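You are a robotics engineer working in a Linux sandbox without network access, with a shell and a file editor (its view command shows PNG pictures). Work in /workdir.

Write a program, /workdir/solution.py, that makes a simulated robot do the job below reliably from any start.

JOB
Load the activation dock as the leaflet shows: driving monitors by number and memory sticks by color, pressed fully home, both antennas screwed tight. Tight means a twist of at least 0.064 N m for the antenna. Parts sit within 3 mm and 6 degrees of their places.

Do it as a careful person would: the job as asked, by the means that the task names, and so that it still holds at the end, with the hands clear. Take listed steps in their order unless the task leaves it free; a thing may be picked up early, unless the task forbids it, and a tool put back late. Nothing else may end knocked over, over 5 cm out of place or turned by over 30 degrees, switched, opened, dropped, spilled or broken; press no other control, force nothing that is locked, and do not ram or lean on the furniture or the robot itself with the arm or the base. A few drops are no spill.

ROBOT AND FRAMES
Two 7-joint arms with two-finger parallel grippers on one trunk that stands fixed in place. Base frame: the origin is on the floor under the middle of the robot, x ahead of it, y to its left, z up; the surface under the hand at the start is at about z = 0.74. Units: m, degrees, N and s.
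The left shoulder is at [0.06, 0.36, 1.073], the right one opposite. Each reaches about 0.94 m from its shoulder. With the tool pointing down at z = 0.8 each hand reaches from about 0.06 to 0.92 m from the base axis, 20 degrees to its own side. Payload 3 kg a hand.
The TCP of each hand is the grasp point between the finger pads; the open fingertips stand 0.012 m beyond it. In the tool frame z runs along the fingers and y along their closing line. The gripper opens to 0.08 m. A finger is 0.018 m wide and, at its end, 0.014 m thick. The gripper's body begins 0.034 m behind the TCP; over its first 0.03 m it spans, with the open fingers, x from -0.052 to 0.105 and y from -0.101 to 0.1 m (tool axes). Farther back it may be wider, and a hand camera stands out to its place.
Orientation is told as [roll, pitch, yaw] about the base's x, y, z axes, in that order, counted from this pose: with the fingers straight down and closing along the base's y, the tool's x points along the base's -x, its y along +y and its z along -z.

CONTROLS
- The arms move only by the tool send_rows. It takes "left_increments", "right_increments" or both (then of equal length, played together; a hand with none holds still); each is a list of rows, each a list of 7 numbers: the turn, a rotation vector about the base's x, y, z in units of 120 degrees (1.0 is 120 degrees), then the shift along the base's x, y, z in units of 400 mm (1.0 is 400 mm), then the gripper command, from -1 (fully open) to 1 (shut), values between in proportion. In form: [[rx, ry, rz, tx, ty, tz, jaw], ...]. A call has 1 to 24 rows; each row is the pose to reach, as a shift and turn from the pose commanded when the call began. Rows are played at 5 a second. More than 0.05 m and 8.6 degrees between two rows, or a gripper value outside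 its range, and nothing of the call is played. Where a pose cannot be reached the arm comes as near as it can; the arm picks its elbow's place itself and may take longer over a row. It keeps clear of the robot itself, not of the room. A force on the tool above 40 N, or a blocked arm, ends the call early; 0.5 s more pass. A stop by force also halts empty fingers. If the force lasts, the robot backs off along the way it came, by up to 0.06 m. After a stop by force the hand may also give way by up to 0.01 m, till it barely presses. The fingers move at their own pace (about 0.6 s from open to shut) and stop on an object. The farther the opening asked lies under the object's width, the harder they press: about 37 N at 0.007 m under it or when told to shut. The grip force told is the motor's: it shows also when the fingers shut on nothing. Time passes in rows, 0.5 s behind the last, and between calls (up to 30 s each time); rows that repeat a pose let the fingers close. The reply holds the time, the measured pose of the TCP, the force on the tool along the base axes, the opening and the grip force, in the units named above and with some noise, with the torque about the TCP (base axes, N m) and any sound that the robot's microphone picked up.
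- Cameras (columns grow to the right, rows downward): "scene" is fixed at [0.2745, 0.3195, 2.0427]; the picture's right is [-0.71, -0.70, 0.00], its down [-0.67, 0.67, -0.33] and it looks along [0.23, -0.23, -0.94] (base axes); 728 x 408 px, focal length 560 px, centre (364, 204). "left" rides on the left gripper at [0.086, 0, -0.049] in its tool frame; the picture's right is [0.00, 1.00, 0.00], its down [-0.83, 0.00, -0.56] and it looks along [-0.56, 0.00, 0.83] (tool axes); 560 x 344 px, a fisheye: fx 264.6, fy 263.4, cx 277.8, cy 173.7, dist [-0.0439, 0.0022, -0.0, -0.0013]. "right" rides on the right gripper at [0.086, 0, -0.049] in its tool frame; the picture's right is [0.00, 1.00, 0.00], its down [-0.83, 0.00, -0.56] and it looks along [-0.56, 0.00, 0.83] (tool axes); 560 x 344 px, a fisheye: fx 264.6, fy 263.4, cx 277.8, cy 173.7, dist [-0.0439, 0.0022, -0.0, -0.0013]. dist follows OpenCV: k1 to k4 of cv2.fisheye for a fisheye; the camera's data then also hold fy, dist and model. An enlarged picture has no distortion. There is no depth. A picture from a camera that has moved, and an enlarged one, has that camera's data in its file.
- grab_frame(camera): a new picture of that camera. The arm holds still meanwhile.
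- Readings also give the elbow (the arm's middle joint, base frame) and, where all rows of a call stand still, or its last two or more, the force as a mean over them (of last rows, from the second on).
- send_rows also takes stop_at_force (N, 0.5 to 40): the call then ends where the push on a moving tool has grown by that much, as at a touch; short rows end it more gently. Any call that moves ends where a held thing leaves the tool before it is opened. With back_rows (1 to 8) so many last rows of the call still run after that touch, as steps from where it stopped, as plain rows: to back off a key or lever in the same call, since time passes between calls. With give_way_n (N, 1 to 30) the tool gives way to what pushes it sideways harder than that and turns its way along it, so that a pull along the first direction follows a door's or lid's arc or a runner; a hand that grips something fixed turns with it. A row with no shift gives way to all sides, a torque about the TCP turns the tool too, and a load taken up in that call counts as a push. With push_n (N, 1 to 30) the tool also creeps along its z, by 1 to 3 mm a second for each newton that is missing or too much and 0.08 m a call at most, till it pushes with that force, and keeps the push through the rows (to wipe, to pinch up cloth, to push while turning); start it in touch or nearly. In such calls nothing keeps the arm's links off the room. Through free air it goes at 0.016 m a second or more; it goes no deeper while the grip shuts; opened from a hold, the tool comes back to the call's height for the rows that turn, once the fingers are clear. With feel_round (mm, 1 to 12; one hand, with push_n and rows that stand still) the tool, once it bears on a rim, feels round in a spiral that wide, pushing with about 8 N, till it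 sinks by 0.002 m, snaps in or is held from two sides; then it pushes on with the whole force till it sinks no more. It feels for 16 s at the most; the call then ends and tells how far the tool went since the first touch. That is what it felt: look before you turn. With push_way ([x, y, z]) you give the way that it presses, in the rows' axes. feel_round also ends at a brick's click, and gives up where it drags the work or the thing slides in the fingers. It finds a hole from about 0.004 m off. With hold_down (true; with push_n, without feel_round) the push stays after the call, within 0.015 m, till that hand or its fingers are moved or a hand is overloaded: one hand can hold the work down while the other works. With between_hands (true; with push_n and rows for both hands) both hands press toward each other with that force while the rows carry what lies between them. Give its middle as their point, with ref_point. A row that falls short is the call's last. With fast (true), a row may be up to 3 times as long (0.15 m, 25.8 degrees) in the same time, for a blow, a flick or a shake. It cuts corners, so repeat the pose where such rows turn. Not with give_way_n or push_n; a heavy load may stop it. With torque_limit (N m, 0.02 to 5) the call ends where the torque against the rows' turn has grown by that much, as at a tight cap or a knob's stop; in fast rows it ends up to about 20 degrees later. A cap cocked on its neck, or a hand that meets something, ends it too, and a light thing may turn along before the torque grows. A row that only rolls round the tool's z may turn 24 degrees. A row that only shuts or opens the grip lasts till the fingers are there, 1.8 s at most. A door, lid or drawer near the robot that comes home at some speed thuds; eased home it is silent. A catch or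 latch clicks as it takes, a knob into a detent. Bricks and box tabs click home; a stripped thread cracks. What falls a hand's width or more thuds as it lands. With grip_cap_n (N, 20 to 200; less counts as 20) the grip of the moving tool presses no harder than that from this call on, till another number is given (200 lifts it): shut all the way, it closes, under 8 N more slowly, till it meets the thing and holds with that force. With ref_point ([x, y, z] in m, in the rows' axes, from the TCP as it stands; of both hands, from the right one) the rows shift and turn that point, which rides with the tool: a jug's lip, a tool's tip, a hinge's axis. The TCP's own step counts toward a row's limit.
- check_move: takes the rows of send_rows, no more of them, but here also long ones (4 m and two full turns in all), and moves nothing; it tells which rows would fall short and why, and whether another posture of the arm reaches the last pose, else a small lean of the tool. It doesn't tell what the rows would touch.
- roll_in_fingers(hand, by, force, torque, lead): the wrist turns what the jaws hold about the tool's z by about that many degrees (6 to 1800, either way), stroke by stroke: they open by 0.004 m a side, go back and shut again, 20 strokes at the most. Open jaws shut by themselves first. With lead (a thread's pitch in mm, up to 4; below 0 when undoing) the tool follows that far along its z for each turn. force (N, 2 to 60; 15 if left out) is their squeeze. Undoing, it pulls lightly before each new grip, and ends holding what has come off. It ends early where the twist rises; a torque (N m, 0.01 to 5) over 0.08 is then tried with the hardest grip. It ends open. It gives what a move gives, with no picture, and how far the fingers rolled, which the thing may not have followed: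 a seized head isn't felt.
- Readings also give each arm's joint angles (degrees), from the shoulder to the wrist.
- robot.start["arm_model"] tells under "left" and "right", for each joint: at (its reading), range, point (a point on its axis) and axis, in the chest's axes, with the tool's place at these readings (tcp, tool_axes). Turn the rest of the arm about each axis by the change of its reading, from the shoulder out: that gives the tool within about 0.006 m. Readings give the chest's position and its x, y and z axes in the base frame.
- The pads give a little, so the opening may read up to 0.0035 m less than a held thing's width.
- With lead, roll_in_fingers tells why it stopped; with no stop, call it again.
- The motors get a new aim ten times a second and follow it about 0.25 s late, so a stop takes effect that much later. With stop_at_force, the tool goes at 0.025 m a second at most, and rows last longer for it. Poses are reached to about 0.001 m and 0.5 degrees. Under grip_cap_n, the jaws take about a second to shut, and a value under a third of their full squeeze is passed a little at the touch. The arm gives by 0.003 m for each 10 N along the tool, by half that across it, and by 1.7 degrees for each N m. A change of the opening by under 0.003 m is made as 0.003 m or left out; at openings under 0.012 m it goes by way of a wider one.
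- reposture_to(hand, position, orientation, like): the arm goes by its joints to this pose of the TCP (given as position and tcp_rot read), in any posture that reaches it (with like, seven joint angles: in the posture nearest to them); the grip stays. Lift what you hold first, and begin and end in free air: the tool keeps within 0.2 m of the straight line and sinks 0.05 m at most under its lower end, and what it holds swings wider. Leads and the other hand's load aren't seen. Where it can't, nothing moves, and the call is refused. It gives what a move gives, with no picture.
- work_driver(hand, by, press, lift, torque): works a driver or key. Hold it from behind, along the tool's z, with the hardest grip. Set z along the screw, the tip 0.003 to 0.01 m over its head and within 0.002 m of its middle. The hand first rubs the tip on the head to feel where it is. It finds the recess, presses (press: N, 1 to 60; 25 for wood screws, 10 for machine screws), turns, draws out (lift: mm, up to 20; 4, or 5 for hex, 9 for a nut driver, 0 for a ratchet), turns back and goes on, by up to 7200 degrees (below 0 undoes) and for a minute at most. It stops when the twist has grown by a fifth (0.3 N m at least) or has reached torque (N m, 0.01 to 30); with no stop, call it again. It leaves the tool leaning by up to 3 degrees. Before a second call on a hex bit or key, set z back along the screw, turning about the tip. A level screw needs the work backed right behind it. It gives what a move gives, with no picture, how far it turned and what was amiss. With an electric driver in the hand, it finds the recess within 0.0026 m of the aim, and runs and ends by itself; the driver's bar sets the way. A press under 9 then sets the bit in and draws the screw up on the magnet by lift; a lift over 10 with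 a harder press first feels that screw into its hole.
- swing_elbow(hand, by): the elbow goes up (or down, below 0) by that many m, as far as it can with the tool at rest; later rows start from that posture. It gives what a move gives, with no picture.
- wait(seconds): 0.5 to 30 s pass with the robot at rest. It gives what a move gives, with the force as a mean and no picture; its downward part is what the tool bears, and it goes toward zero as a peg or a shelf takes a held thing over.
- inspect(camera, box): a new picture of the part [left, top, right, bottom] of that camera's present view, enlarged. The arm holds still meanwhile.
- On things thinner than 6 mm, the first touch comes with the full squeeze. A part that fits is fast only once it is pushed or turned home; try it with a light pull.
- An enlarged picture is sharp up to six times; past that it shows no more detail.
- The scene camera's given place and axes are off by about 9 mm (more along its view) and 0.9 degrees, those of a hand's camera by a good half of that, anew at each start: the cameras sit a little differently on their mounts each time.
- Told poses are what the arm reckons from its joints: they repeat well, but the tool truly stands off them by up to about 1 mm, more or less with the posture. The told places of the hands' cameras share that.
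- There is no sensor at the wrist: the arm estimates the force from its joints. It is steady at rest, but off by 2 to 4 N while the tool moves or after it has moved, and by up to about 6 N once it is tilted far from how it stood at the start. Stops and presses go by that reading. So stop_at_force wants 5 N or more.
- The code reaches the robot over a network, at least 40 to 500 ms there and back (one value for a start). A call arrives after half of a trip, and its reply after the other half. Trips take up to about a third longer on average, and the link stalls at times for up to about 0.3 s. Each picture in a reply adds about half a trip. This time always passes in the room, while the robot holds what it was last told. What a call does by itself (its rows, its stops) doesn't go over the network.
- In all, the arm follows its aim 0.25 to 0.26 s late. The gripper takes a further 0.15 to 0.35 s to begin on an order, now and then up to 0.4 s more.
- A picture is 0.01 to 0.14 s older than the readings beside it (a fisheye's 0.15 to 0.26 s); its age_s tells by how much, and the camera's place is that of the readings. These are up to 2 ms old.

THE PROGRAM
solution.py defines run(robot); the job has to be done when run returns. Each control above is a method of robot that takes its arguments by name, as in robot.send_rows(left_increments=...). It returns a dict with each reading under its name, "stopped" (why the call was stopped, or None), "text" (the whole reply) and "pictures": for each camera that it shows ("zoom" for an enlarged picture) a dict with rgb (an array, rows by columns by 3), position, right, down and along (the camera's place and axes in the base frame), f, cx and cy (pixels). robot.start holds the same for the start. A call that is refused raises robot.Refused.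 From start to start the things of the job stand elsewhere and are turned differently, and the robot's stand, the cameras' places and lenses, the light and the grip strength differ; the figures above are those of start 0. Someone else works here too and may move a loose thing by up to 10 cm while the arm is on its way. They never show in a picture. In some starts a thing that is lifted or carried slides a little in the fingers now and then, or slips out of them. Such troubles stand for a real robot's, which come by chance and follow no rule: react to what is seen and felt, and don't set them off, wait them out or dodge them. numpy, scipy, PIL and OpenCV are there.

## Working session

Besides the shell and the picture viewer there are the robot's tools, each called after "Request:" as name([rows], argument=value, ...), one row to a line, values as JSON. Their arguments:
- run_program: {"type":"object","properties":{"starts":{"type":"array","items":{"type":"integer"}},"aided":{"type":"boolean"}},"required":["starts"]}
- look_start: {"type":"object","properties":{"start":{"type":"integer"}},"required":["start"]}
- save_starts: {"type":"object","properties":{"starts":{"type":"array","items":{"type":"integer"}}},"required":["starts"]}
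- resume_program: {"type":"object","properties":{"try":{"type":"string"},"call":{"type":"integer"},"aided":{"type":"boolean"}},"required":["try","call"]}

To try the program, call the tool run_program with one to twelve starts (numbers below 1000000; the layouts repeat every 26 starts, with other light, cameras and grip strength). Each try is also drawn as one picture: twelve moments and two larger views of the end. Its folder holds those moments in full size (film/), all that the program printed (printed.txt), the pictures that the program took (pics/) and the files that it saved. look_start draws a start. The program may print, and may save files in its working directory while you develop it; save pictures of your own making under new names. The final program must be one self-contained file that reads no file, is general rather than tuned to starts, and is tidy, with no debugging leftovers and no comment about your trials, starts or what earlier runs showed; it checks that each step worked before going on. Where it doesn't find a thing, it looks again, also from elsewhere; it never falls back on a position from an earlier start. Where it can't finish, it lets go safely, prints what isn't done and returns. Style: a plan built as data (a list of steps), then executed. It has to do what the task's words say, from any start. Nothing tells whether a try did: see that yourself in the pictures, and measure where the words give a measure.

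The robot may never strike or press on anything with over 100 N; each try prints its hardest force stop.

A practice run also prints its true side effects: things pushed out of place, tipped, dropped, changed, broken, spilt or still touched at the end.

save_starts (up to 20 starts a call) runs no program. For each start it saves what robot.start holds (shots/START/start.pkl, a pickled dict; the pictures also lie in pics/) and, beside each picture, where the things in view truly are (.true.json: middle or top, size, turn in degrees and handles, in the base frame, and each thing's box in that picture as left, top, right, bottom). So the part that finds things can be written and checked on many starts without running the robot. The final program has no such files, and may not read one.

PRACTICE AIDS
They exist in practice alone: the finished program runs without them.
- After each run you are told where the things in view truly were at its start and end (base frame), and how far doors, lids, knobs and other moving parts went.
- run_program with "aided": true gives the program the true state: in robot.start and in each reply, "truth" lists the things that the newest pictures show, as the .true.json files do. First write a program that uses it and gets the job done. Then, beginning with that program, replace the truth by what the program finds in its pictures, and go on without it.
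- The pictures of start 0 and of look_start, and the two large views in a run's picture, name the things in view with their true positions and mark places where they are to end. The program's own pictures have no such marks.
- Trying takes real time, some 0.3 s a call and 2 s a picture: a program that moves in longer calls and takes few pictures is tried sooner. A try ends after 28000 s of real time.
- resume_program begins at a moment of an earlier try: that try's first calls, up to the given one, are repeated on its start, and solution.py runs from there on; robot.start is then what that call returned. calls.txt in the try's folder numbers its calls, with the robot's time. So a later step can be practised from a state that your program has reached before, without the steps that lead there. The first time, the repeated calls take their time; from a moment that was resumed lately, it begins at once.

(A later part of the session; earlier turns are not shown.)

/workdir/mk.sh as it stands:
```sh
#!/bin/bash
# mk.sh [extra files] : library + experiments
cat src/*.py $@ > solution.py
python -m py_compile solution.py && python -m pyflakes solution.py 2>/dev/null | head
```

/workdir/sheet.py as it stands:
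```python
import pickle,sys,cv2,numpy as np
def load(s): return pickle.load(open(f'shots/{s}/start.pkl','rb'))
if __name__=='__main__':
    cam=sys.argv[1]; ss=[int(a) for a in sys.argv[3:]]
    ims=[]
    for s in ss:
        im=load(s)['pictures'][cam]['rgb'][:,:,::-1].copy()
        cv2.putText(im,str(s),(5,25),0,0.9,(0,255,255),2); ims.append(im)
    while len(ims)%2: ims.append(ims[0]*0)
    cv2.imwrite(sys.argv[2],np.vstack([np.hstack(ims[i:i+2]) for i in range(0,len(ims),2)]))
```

```bash
cd /workdir && cat src/e_plan.py; cat trace.py; cat sh.sh
```

```text
# ---------------------------------------------------------------- clearance

HAND_POINTS = np.vstack([surface_of([*PALM, CAMERA_HOUSING], 9 * MM), surface_of([WRIST], 25 * MM)])
FINGER_POINTS = surface_of(FINGER, 5.5 * MM)


def finger_points(opening):
    """Points on both fingers, for one opening or for an array of them."""
    one = FINGER_POINTS + np.multiply.outer(opening, Y / 2)[..., None, :]
    return np.concatenate([one, one * (1, -1, 1)], axis=-2)


def carried(frames, points):
    """The points, given in each of the frames, in the base frame."""
    frames = np.float32(frames)
    return np.float32(points) @ frames[:, :3, :3].transpose(0, 2, 1) + frames[:, None, :3, 3]


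class Relief:
    """The heights of all known things over the table, a millimetre a cell."""

    CORNER, CELLS = (0.2, -0.8), (1100, 1500)

    def __init__(self, bodies):
        heights = np.full(self.CELLS, TABLE, np.float32)
        for frame, pieces in bodies:
            for piece in pieces:
                (x0, x1), (y0, y1) = ((cells.min(), cells.max() + 1)
                                      for cells in self.cells(apply(frame, piece.extremes)))
                spots = np.mgrid[x0:x1, y0:y1].reshape(2, -1).T * MM + self.CORNER
                sky = np.r_[spots.mean(axis=0), 100.0]
                at = piece.crossing(apply(inverse(frame), sky),
                                    apply(inverse(frame), np.c_[spots, np.full(len(spots), TABLE)]))
                top = (sky[2] + at * (TABLE - sky[2])).reshape(x1 - x0, y1 - y0)
                heights[x0:x1, y0:y1] = np.maximum(heights[x0:x1, y0:y1], top)
        self.maps = {0: heights}

    def cells(self, points):
        return tuple(np.int32(np.clip((points[..., axis] - corner) / MM + 0.5, 0, cells - 1))
                     for axis, (corner, cells) in enumerate(zip(self.CORNER, self.CELLS)))

    def under(self, points, margin):
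        """The greatest height within a margin (mm) of each point."""
        if margin not in self.maps:
            disc = cv2.getStructuringElement(cv2.MORPH_ELLIPSE, (2 * abs(margin) + 1,) * 2)
            self.maps[margin] = (cv2.dilate if margin > 0 else cv2.erode)(self.maps[0], disc)
        return self.maps[margin][self.cells(points)]

    def headroom(self, points, margin):
        """How far each set of points could sink before it meets something."""
        return (points[..., 2] - self.under(points, margin)).min(axis=-1)

    def crowding(self, tools, widths):
        """A cost for how tight it is for a hand at each pose, and how far it may open there."""
        costs, openings = np.full(len(tools), np.inf), widths.copy()
        todo = np.arange(len(tools))
        for play, margin, cost in ((7, 5, 0.0), (5, 3, 0.3), (3, 2, 1.0), (2, 1, 2.0), (2, -2, 6.0)):
            openings[todo] = widths[todo] + 2 * play * MM
            free = self.headroom(carried(tools[todo], finger_points(openings[todo])), margin) > 1.8 * MM
            costs[todo[free]], todo = cost, todo[~free]
        todo = np.flatnonzero(np.isfinite(costs))
        for margin, cost in ((11, 0.5), (6, 1.0), (3, np.inf)):
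            todo = todo[self.headroom(carried(tools[todo], HAND_POINTS), margin) < margin * MM]
            costs[todo] += cost
        return costs, openings


# ---------------------------------------------------------------- choosing grasps

PAD = np.array([(x, 0, z) for x in np.linspace(-8, 8, 7) for z in np.linspace(-6, 11, 7)]) * MM
MOST_TILT = 66


@dataclass
class Transfer:
    """One way to take a part and set it down."""

    cost: float
    arm: Arm
    pick: np.ndarray     # the tool's pose where it takes the part
    grip: np.ndarray     # the part's pose in the tool
    goal: np.ndarray     # the part's pose where it is set down
    width: float = 0.0   # 0 where the part is only dragged, under the tips of the shut fingers
    opening: float = 0.0

    @property
    def place(self):
        return self.goal @ inverse(self.grip)


def spun(frame, step):
    return [frame @ pose(rotation=turn(Z, angle)) for angle in range(0, 360, step)]


def grasps(part, frame):
    """All ways to take a part with level jaws: tool poses, grips, widths, spans and drawbacks."""
    frames, upright = [frame], frame[2, 2] > 0.95
    if part.round:
        frame = frame @ pose(rotation=turn(Z, heading(frame[2, :2])))
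        frames = spun(frame, 20)[:9] if abs(frame[2, 2]) > 0.95 else [frame]
    low, high = np.array(part.core) * MM
    floor = max(TABLE, apply(frame, part.corners)[:, 2].min() - 0.5 * MM) + 1.9 * MM
    found = []
    for frame, (axis, width, drawback) in itertools.product(frames, part.grips):
        closing = frame[:3, :3] @ axis
        level = unit(closing * (1, 1, 0))
        slant = angle_between(closing, level)
        if slant > 36:
            continue
        settled = turned(frame, np.cross(closing, level), slant)
        span = max(width, 2 * np.abs((apply(frame, part.corners) - frame[:3, 3]) @ level).max())
        across = np.eye(3)[axis == 0]
        middle = across.T @ across @ (low + high) / 2
        spots = middle + np.array(list(itertools.product(range(-15, 16, 3), repeat=2))) @ across * MM
        for half_turn, pitch in itertools.product((-90, 90), range(-64, 65, 8 if upright else 4)):
            tools = np.tile(tool_pose((0, 0, 0), heading(level) + half_turn, pitch), (len(spots), 1, 1))
            tools[:, :3, 3] = apply(settled, spots)
            sunk = np.maximum(0, floor - carried(tools, FINGER[0].extremes)[..., 2].min(axis=1))
            tools[:, 2, 3] += sunk
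            grips = np.linalg.inv(tools) @ settled
            pads = carried(inverse(settled) @ tools, PAD)
            touch = (((pads >= low) & (pads <= high)) | (axis != 0)).all(axis=-1)
            hold = touch.mean(axis=1) / min(1, np.abs(across @ (high - low)).min() / 0.018)
            contact = (pads * touch[..., None]).sum(axis=1) / np.maximum(touch.sum(axis=1), 1)[:, None]
            flaws = (drawback + slant / 15 + 2 * np.maximum(0, 1 - hold)
                     + np.linalg.norm((contact - middle) * (1, 1, 0.4) * (axis == 0), axis=1) / 0.012)
            clear_of_palm = carried(grips, part.corners)[..., 2].min(axis=1) > -0.030
            sound = (hold > 0.2) & (sunk < 3 * MM) & clear_of_palm
            found += [(tools[i], grips[i], width, span, flaws[i]) for i in np.flatnonzero(sound)]
    return [np.array(column) for column in zip(*found)]


def effort(arm, tools):
    """A cost for leaning and straining; endless where the arm cannot go."""
    strain, lean = arm.strain(tools), tilt(tools)
    return np.where((strain < 0.9) & (lean <= MOST_TILT), 2.5 * strain + lean / 50, np.inf)


def transfers(part, frame, goals, arms, relief):
    """The best ways to bring a part from a pose to one of the (pose, cost) goals, best first."""
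    options = grasps(part, frame)
    if not options or not goals:
        return []
    picks, grips, widths, spans, flaws = options
    targets, holds = np.array([goal for goal, _ in goals]), np.linalg.inv(grips)
    pairs = [np.empty((0, 4))]
    for number, arm in enumerate(arms):
        start = flaws + effort(arm, picks)
        for index, (goal, cost) in enumerate(goals):
            ups = goal[2, :3] @ holds[:, :3, :3]
            able = np.flatnonzero(np.isfinite(start) & (np.abs(ups[:, 1]) < 0.1) & (ups[:, 2] < -0.4))
            costs = cost + start[able] + effort(arm, goal @ holds[able])
            pairs.append(np.c_[costs, np.tile((number, index), (len(able), 1)), able][np.isfinite(costs)])
    pairs = np.vstack(pairs)
    costs, (arm_of, goal_of, grasp_of) = pairs[:, 0], pairs[:, 1:].astype(int).T
    room, openings = np.full(len(picks), np.inf), spans.copy()
    used = np.unique(grasp_of)
    room[used], openings[used] = relief.crowding(picks[used], spans[used])
    costs += room[grasp_of]
    order = np.argsort(costs)[:min(np.isfinite(costs).sum(), 8000)]
    best = {}
    for batch in np.split(order, range(200, len(order), 200)):
        cheapest = min((transfer.cost for transfer in best.values()), default=np.inf)
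        if not len(batch) or costs[batch[0]] > cheapest + 0.4:
            break
        places = targets[goal_of[batch]] @ holds[grasp_of[batch]]
        costs[batch] += relief.crowding(places, widths[grasp_of[batch]])[0]
        for pair in batch[np.argsort(costs[batch])]:
            arm, goal, i = arms[arm_of[pair]], targets[goal_of[pair]], grasp_of[pair]
            kind = (arm.side, goal_of[pair], widths[i], round(heading(picks[i, :3, 1]) / 60))
            better = costs[pair] < (best[kind].cost if kind in best else np.inf)
            if better and arm.reaches(picks[i], goal @ holds[i]):
                best[kind] = Transfer(costs[pair], arm, picks[i], grips[i], goal, widths[i], openings[i])
    for transfer in best.values():
        twists = transfer.arm.posture(np.array([transfer.pick, transfer.place]))[3]
        transfer.cost += np.ptp(twists) / 500
    return sorted(best.values(), key=lambda transfer: transfer.cost)


def clutter(spots, relief, radius):
    """The share of a ring round each spot (radius in mm) on which something rises above the spot."""
    ring = np.array([turn(Z, angle) @ X * (radius - 11) * MM for angle in range(0, 360, 12)] + [0 * X])
    return (relief.under(spots[:, None] + ring, 11) > spots[:, 2:] + MM).mean(axis=1)


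def remoteness(spots):
    return np.maximum(0, spots[:, 0] - 0.68) * 8


def free_spots(dock, relief, near, count):
    """Places on the table with room all round, as (point, cost), the roomiest and nearest first."""
    spots = plane_grid(dock @ pose((0, -0.03, -DOCK_HEIGHT)), 0.26, 0.16, 0.02).reshape(-1, 3)
    costs = np.linalg.norm(spots - near, axis=1) * 3 + remoteness(spots)
    for radius, cost in ((38, np.inf), (52, 1.0), (70, 0.5), (95, 0.3)):
        costs[clutter(spots, relief, radius) > 0] += cost
    chosen = []
    while len(chosen) < count and np.isfinite(costs.min()):
        best = costs.argmin()
        chosen.append((spots[best] * (1, 1, 0) + TABLE * Z, costs[best]))
        costs[np.linalg.norm(spots - spots[best], axis=1) < 0.05] = np.inf
    return chosen


def resting(part, spots, attitude):
    """Goals that have the part rest in an attitude at the spots, turned every way."""
    height = -(part.corners @ attitude.T)[:, 2].min()
    return [(pose(spot + height * Z, turn(Z, yaw) @ attitude), cost)
            for spot, cost in spots for yaw in range(0, 360, 30)]


def onward(part, frame, arms, relief, spots):
    """Transfers to the part's place; for a monitor that is not upright, to stand it on the table."""
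    if part.number and frame[2, 2] < 0.9:
        return transfers(part, frame, resting(part, spots, np.eye(3)), arms, relief)
    homes = [part.home] if part.number else spun(part.home, 20 if part.round else 180)
    return transfers(part, frame, [(goal, 0) for goal in homes], arms, relief)


def detours(part, frame, arms, relief, spots):
    """Transfers that only move the part to where it can be taken better."""
    goals = [goal for attitude in part.rests for goal in resting(part, spots, attitude)]
    found = []
    while len(found) < 8 and (batch := transfers(part, frame, goals, arms, relief)[:8]):
        for goal in np.unique([transfer.goal for transfer in batch], axis=0):
            goals = [other for other in goals if not np.array_equal(other[0], goal)]
            for following in onward(part, goal, arms, relief, spots)[:1]:
                found += [replace(transfer, cost=transfer.cost + following.cost)
                          for transfer in batch if np.array_equal(transfer.goal, goal)]
    return found


def carries(part, frame, arms, relief, spots):
    """Transfers from a pose: onward, else by a detour, else just to where there is more room."""
    found = onward(part, frame, arms, relief, spots)
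    if not found or found[0].cost > 9:
        found += detours(part, frame, arms, relief, spots)
    if not found:
        elsewhere = [(spot, cost + 10) for spot, cost in spots if np.linalg.norm(spot - frame[:3, 3]) > 0.04]
        same_way_up = squared(frame, part.round, 90)[:3, :3]
        found = transfers(part, frame, resting(part, elsewhere, same_way_up), arms, relief)
    return found


def touches(part):
    """Tool poses in which the tips of the shut fingers rest on the top of a part."""
    surface = apply(part.pose, surface_of(part.shape, 2 * MM))
    top = surface[surface[:, 2] > surface[:, 2].max() - 1.5 * MM]
    angles = itertools.product(range(-180, 180, 15), range(-48, 49, 8), (0, -15, 15, -30, 30))
    tools = np.array([tool_pose((0, 0, 0), *turns) for turns in angles])
    tips = carried(tools, np.vstack([FINGER[0].extremes * (1, side, 1) for side in (-1, 1)]))
    lowest = tips[..., 2] < tips[..., 2].min(axis=1, keepdims=True) + MM
    tools[:, :3, 3] = top.mean(axis=0) - (tips * lowest[..., None]).sum(axis=1) / lowest.sum(axis=1)[:, None]
    return tools


def best_touch(tools, shifts, arms, relief):
    """The cost, arm and tool pose that suit best for moving the shut fingers through the shifts."""
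    costs = np.tile(np.abs(tools[:, 2, 1]) * 2, (len(arms), 1))
    for shift in shifts:
        able = np.flatnonzero(np.isfinite(costs).any(axis=0))
        moved = pose(shift) @ tools[able]
        tightness, _ = relief.crowding(moved, np.zeros(len(able)))
        costs[:, able] += [(effort(arm, moved) + tightness) / len(shifts) for arm in arms]
    for number, index in zip(*np.unravel_index(np.argsort(costs, axis=None)[:20], costs.shape)):
        ends = [shifted(tools[index], shift) for shift in (shifts[0], shifts[-1])]
        if np.isfinite(costs[number, index]) and arms[number].reaches(*ends):
            return costs[number, index], arms[number], tools[index]
    return np.inf, None, None


def drags(part, arms, relief, spots):
    """Transfers that draw a part out of a place where it cannot be gripped."""
    surface, tools = apply(part.pose, surface_of(part.shape, 3 * MM)), touches(part)
    base = np.r_[part.centre[:2], surface[:, 2].min()]
    jam = min(0, relief.headroom(surface, -2))
    options = []
    for way in (turn(Z, heading(part.pose[:2, np.abs(part.pose[2, :3]).argmin()]) + angle) @ X
                for angle in range(0, 360, 10)):
        shifts = np.arange(0, 0.121, 0.01)[:, None] * way
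        free = np.cumprod(relief.headroom(surface + shifts[:, None], -2) > jam - 2 * MM).sum()
        ends = base + shifts[:free]
        costs = (remoteness(ends) + np.arange(free) / 15 + np.linalg.norm(ends - spots[0][0], axis=1) * 2
                 + sum(2 * clutter(ends, relief, radius) for radius in (30, 45, 65, 95)))
        if free > 3:
            count = 3 + costs[2:-1].argmin()
            options.append((costs[count - 1], shifts[:count]))
    found = []
    for cost, shifts in sorted(options, key=lambda option: option[0]):
        strain, arm, tool = best_touch(tools, shifts[::2], arms, relief)
        if arm:
            goal = shifted(part.pose, shifts[-1])
            following = min([t.cost for t in carries(part, goal, arms, relief, spots)], default=30)
            found.append(Transfer(cost + strain + following, arm, tool, inverse(tool) @ part.pose, goal))
            if following < 30 or len(found) > 4:
                break
    return found


def routes(part, arms, relief, dock):
    """The transfers worth trying next for a part, best first."""
    spots = free_spots(dock, relief, (part.centre + part.home[:3, 3]) / 2, 3)
    found = carries(part, part.pose, arms, relief, spots) or drags(part, arms, relief, spots)
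    return sorted(found, key=lambda transfer: transfer.cost)


def put_aside(part, transfer, relief, dock, choice):
    """The transfer changed to end on a free piece of the table: a monitor upright, others laid over."""
    arm, grip = transfer.arm, transfer.grip
    spots = free_spots(dock, relief, arm.tool[:3, 3], 3 + choice)[choice:]
    options = list(itertools.product(spots, range(-180, 180, 20), range(-40, 65, 4)))
    if not options:
        raise Trouble(f"there is no room to set the {part.name} down")
    tools = np.array([tool_pose(spot, yaw, pitch) for (spot, _), yaw, pitch in options])
    lowest = np.vstack([apply(grip, part.corners), FINGER[0].extremes + 3 * MM * Z])
    tools[:, 2, 3] += TABLE - carried(tools, lowest)[..., 2].min(axis=1)
    lean = np.degrees(np.arccos(np.clip((tools @ grip)[:, 2, 2], -1, 1)))
    tip = np.minimum(lean, np.abs(90 - lean) + 15) / 6 if part.number else np.abs(90 - lean) / 25
    costs = (np.array([cost for (_, cost), _, _ in options]) + tip + effort(arm, tools)
             + np.abs(arm.posture(tools)[3] - arm.posture(arm.tool)[3]) / 200
             + relief.crowding(tools, np.full(len(tools), transfer.width))[0])
    if not np.isfinite(costs.min()):
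        raise Trouble(f"there is no room to set the {part.name} down")
    return replace(transfer, goal=tools[costs.argmin()] @ grip)


import time, re, pickle, traceback, builtins
np.set_printoptions(suppress=True, linewidth=200, precision=1)
LOGF = open("trace.txt", "w"); STATE = {}; TCPF = open("tcp.txt", "w")
def log(*a):
    r = STATE.get("rd", {})
    builtins.print(f"[{r.get('time_s',0):.0f} c{STATE.get('n',0)}]", *a, file=LOGF, flush=True)
def print(*a):
    log("PRINT", *a); builtins.print(*a)
def true_of(rd, frame, part):
    name = "driving monitor" if part.number else "antenna" if part.round else "memory stick"
    T = [t for t in rd.get("truth") or [] if t["name"] == name]
    if not T: return ""
    t = min(T, key=lambda t: np.linalg.norm(frame[:3, 3] - t["centre"]))
    return f"err={(frame[:3,3]-t['centre'])/MM} tilt={angle_between(frame[:3,2],Z):.1f}/{t['tilt']}"
def brief(a):
    return f"p={a.tool[:3,3]*1000} ang={tool_angles(a.tool)} F={a.reading('ft_force')} Mz={a.reading('moment')[2]:.3f} w={a.width*1000:.1f}"
_call = Arm.call
def call(self, control, **k):
    STATE["rd"] = self.readings; STATE["n"] = STATE.get("n", 0) + 1
    try: r = _call(self, control, **k)
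    except Refusal as e: log("      REFUSED", str(e)[:200]); raise
    opts = {a: b for a, b in k.items() if "increments" not in a and a != "push_way"}
    if control == "send_rows" and (opts or r["stopped"] or "heard" in r["text"] or abs(self.force[2]) > 12):
        log("     ", self.side[0], opts, brief(self), (r["stopped"] or "")[:70], re.findall(r"heard[^\n]*", r["text"]) or "")
    if control == "inspect": STATE["lens"] = r["pictures"]["zoom"]
    if control in ("inspect", "grab_frame"): builtins.print(STATE["n"] + 1, self.side, *self.reading("position"), self.width, file=TCPF, flush=True)
    if control == "roll_in_fingers": log("      roll", k["by"], r.get("fingers rolled"), r.get("strokes"), r["stopped"], re.findall(r"heard[^\n]*", r["text"]) or "", brief(self))
    if control == "reposture_to": log("      hop", self.side[0], r["stopped"] or "", brief(self), "dq", (self.reading("joint angles") - k["like"]).round())
    if "out of reach" in r["text"]: log("      SHORT", self.side[0], brief(self), self.reading("joint angles"))
    return r
Arm.call = call
def wrap(cls, name, after):
    f = getattr(cls, name)
    def g(self, *a, **k):
        t0 = time.process_time(); r = f(self, *a, **k); log(name, after(self, r, *a, **k), "cpu%.0f" % (time.process_time() - t0)); return r
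    setattr(cls, name, g)
def dump(b):
    pickle.dump(dict(dock=b.dock, fixtures={k: f for k, (f, s) in b.fixtures.items()}, surveys=b.surveys, tight=[p.tight for p in b.parts], poses=[p.pose for p in b.parts], done=[p in b.done for p in b.parts], active=b.active and b.active.side,
        arms=[dict(white=a.white, mount=a.mount, shift=a.shift, opening=a.opening, lens=a.lens) for a in b.arms]), open(f"state_{STATE['n']}.pkl", "wb"))
wrap(Bench, "calibrate", lambda b, r: f"{b.dock[:3,3]*1000} {heading(b.dock[:3,0]):.1f} shift {b.arms[1].shift*1000}")
wrap(Bench, "survey", lambda b, r, *a: f"fix{len(b.fixtures)} " + " ".join(f"{p.name[-9:]}:" + ("None" if p.pose is None else f"{(p.centre*1000).round().astype(int).tolist()}l{angle_between(p.pose[:3,2],Z):.0f}") for p in b.parts if p not in b.done))
wrap(Bench, "examine", lambda b, r, p: f"{p.name} {b.active.side[0]} a={r:.2f} {p.centre*1000} {true_of(b.active.readings,p.pose,p)} misfit={np.array(misfit(p))*(1000,1000,1)}" + (dump(b) or ""))
wrap(Fitter, "choose", lambda f, t, p: f"{t.arm.side[0]} c={t.cost:.1f} w={t.width*1000:.0f}/{t.opening*1000:.0f} pick={tool_angles(t.pick)[:2]} place={tool_angles(t.place)[:2]} goal={t.goal[:3,3]*1000} at={inverse(t.grip)[:3,3]*1000}")
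_lg = Fitter.look_at_grip
def lg(self, p, t):
    g0 = t.grip; r = _lg(self, p, t); d = difference(t.grip, g0)
    pickle.dump(dict(lens=STATE["lens"], name=p.name, number=p.number, grip=g0, truth=t.arm.readings.get("truth"), width=t.arm.width, white=t.arm.white, mount=t.arm.mount, shift=t.arm.shift), open(f"grip_{STATE['n']}.pkl", "wb"))
    log(f"  grip a=1 d={d[:3]*1000} {np.degrees(d[3:])} w={t.arm.width*1000:.1f}", true_of(t.arm.readings, t.arm.tool @ t.grip, p), "nominal", true_of(t.arm.readings, t.arm.tool @ g0, p)); return r
Fitter.look_at_grip = lg
wrap(Fitter, "look_at_dock", lambda f, r, a, p: f"{(apply(r@inverse(f.bench.dock),p.home[:3,3])-p.home[:3,3])*1000}")
wrap(Fitter, "feel_in", lambda f, r, p, t, place: brief(t.arm))
wrap(Arm, "ease", lambda a, r, rest: f"rest={rest} " + brief(a))
wrap(Fitter, "stroke_poses", lambda f, r, p: f"{r[0].side} {len(r[1])} {tool_angles(r[1][0])}")
_run = run
def run(robot):
    try: _run(robot)
    except Exception: log(traceback.format_exc()); raise
    log("END")
#!/bin/bash
# sh.sh run [from to] : short trace
sed -e "s/'push_n'/push/; s/{'stop_at_force': 7.0}/low/; s/ Mz=[-0-9.]*//; s/cpu[0-9]*//; s/stopped in row \([0-9]*\) ([a-z]* hand): the force on the tool changed.*/touch/; s/  */ /g" runs/$1/trace.txt | awk -F'[c\\]]' -v a=${2:-0} -v b=${3:-99999} '{n=$2+0} n>=a && n<=b' | cut -c1-${W:-200}
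```

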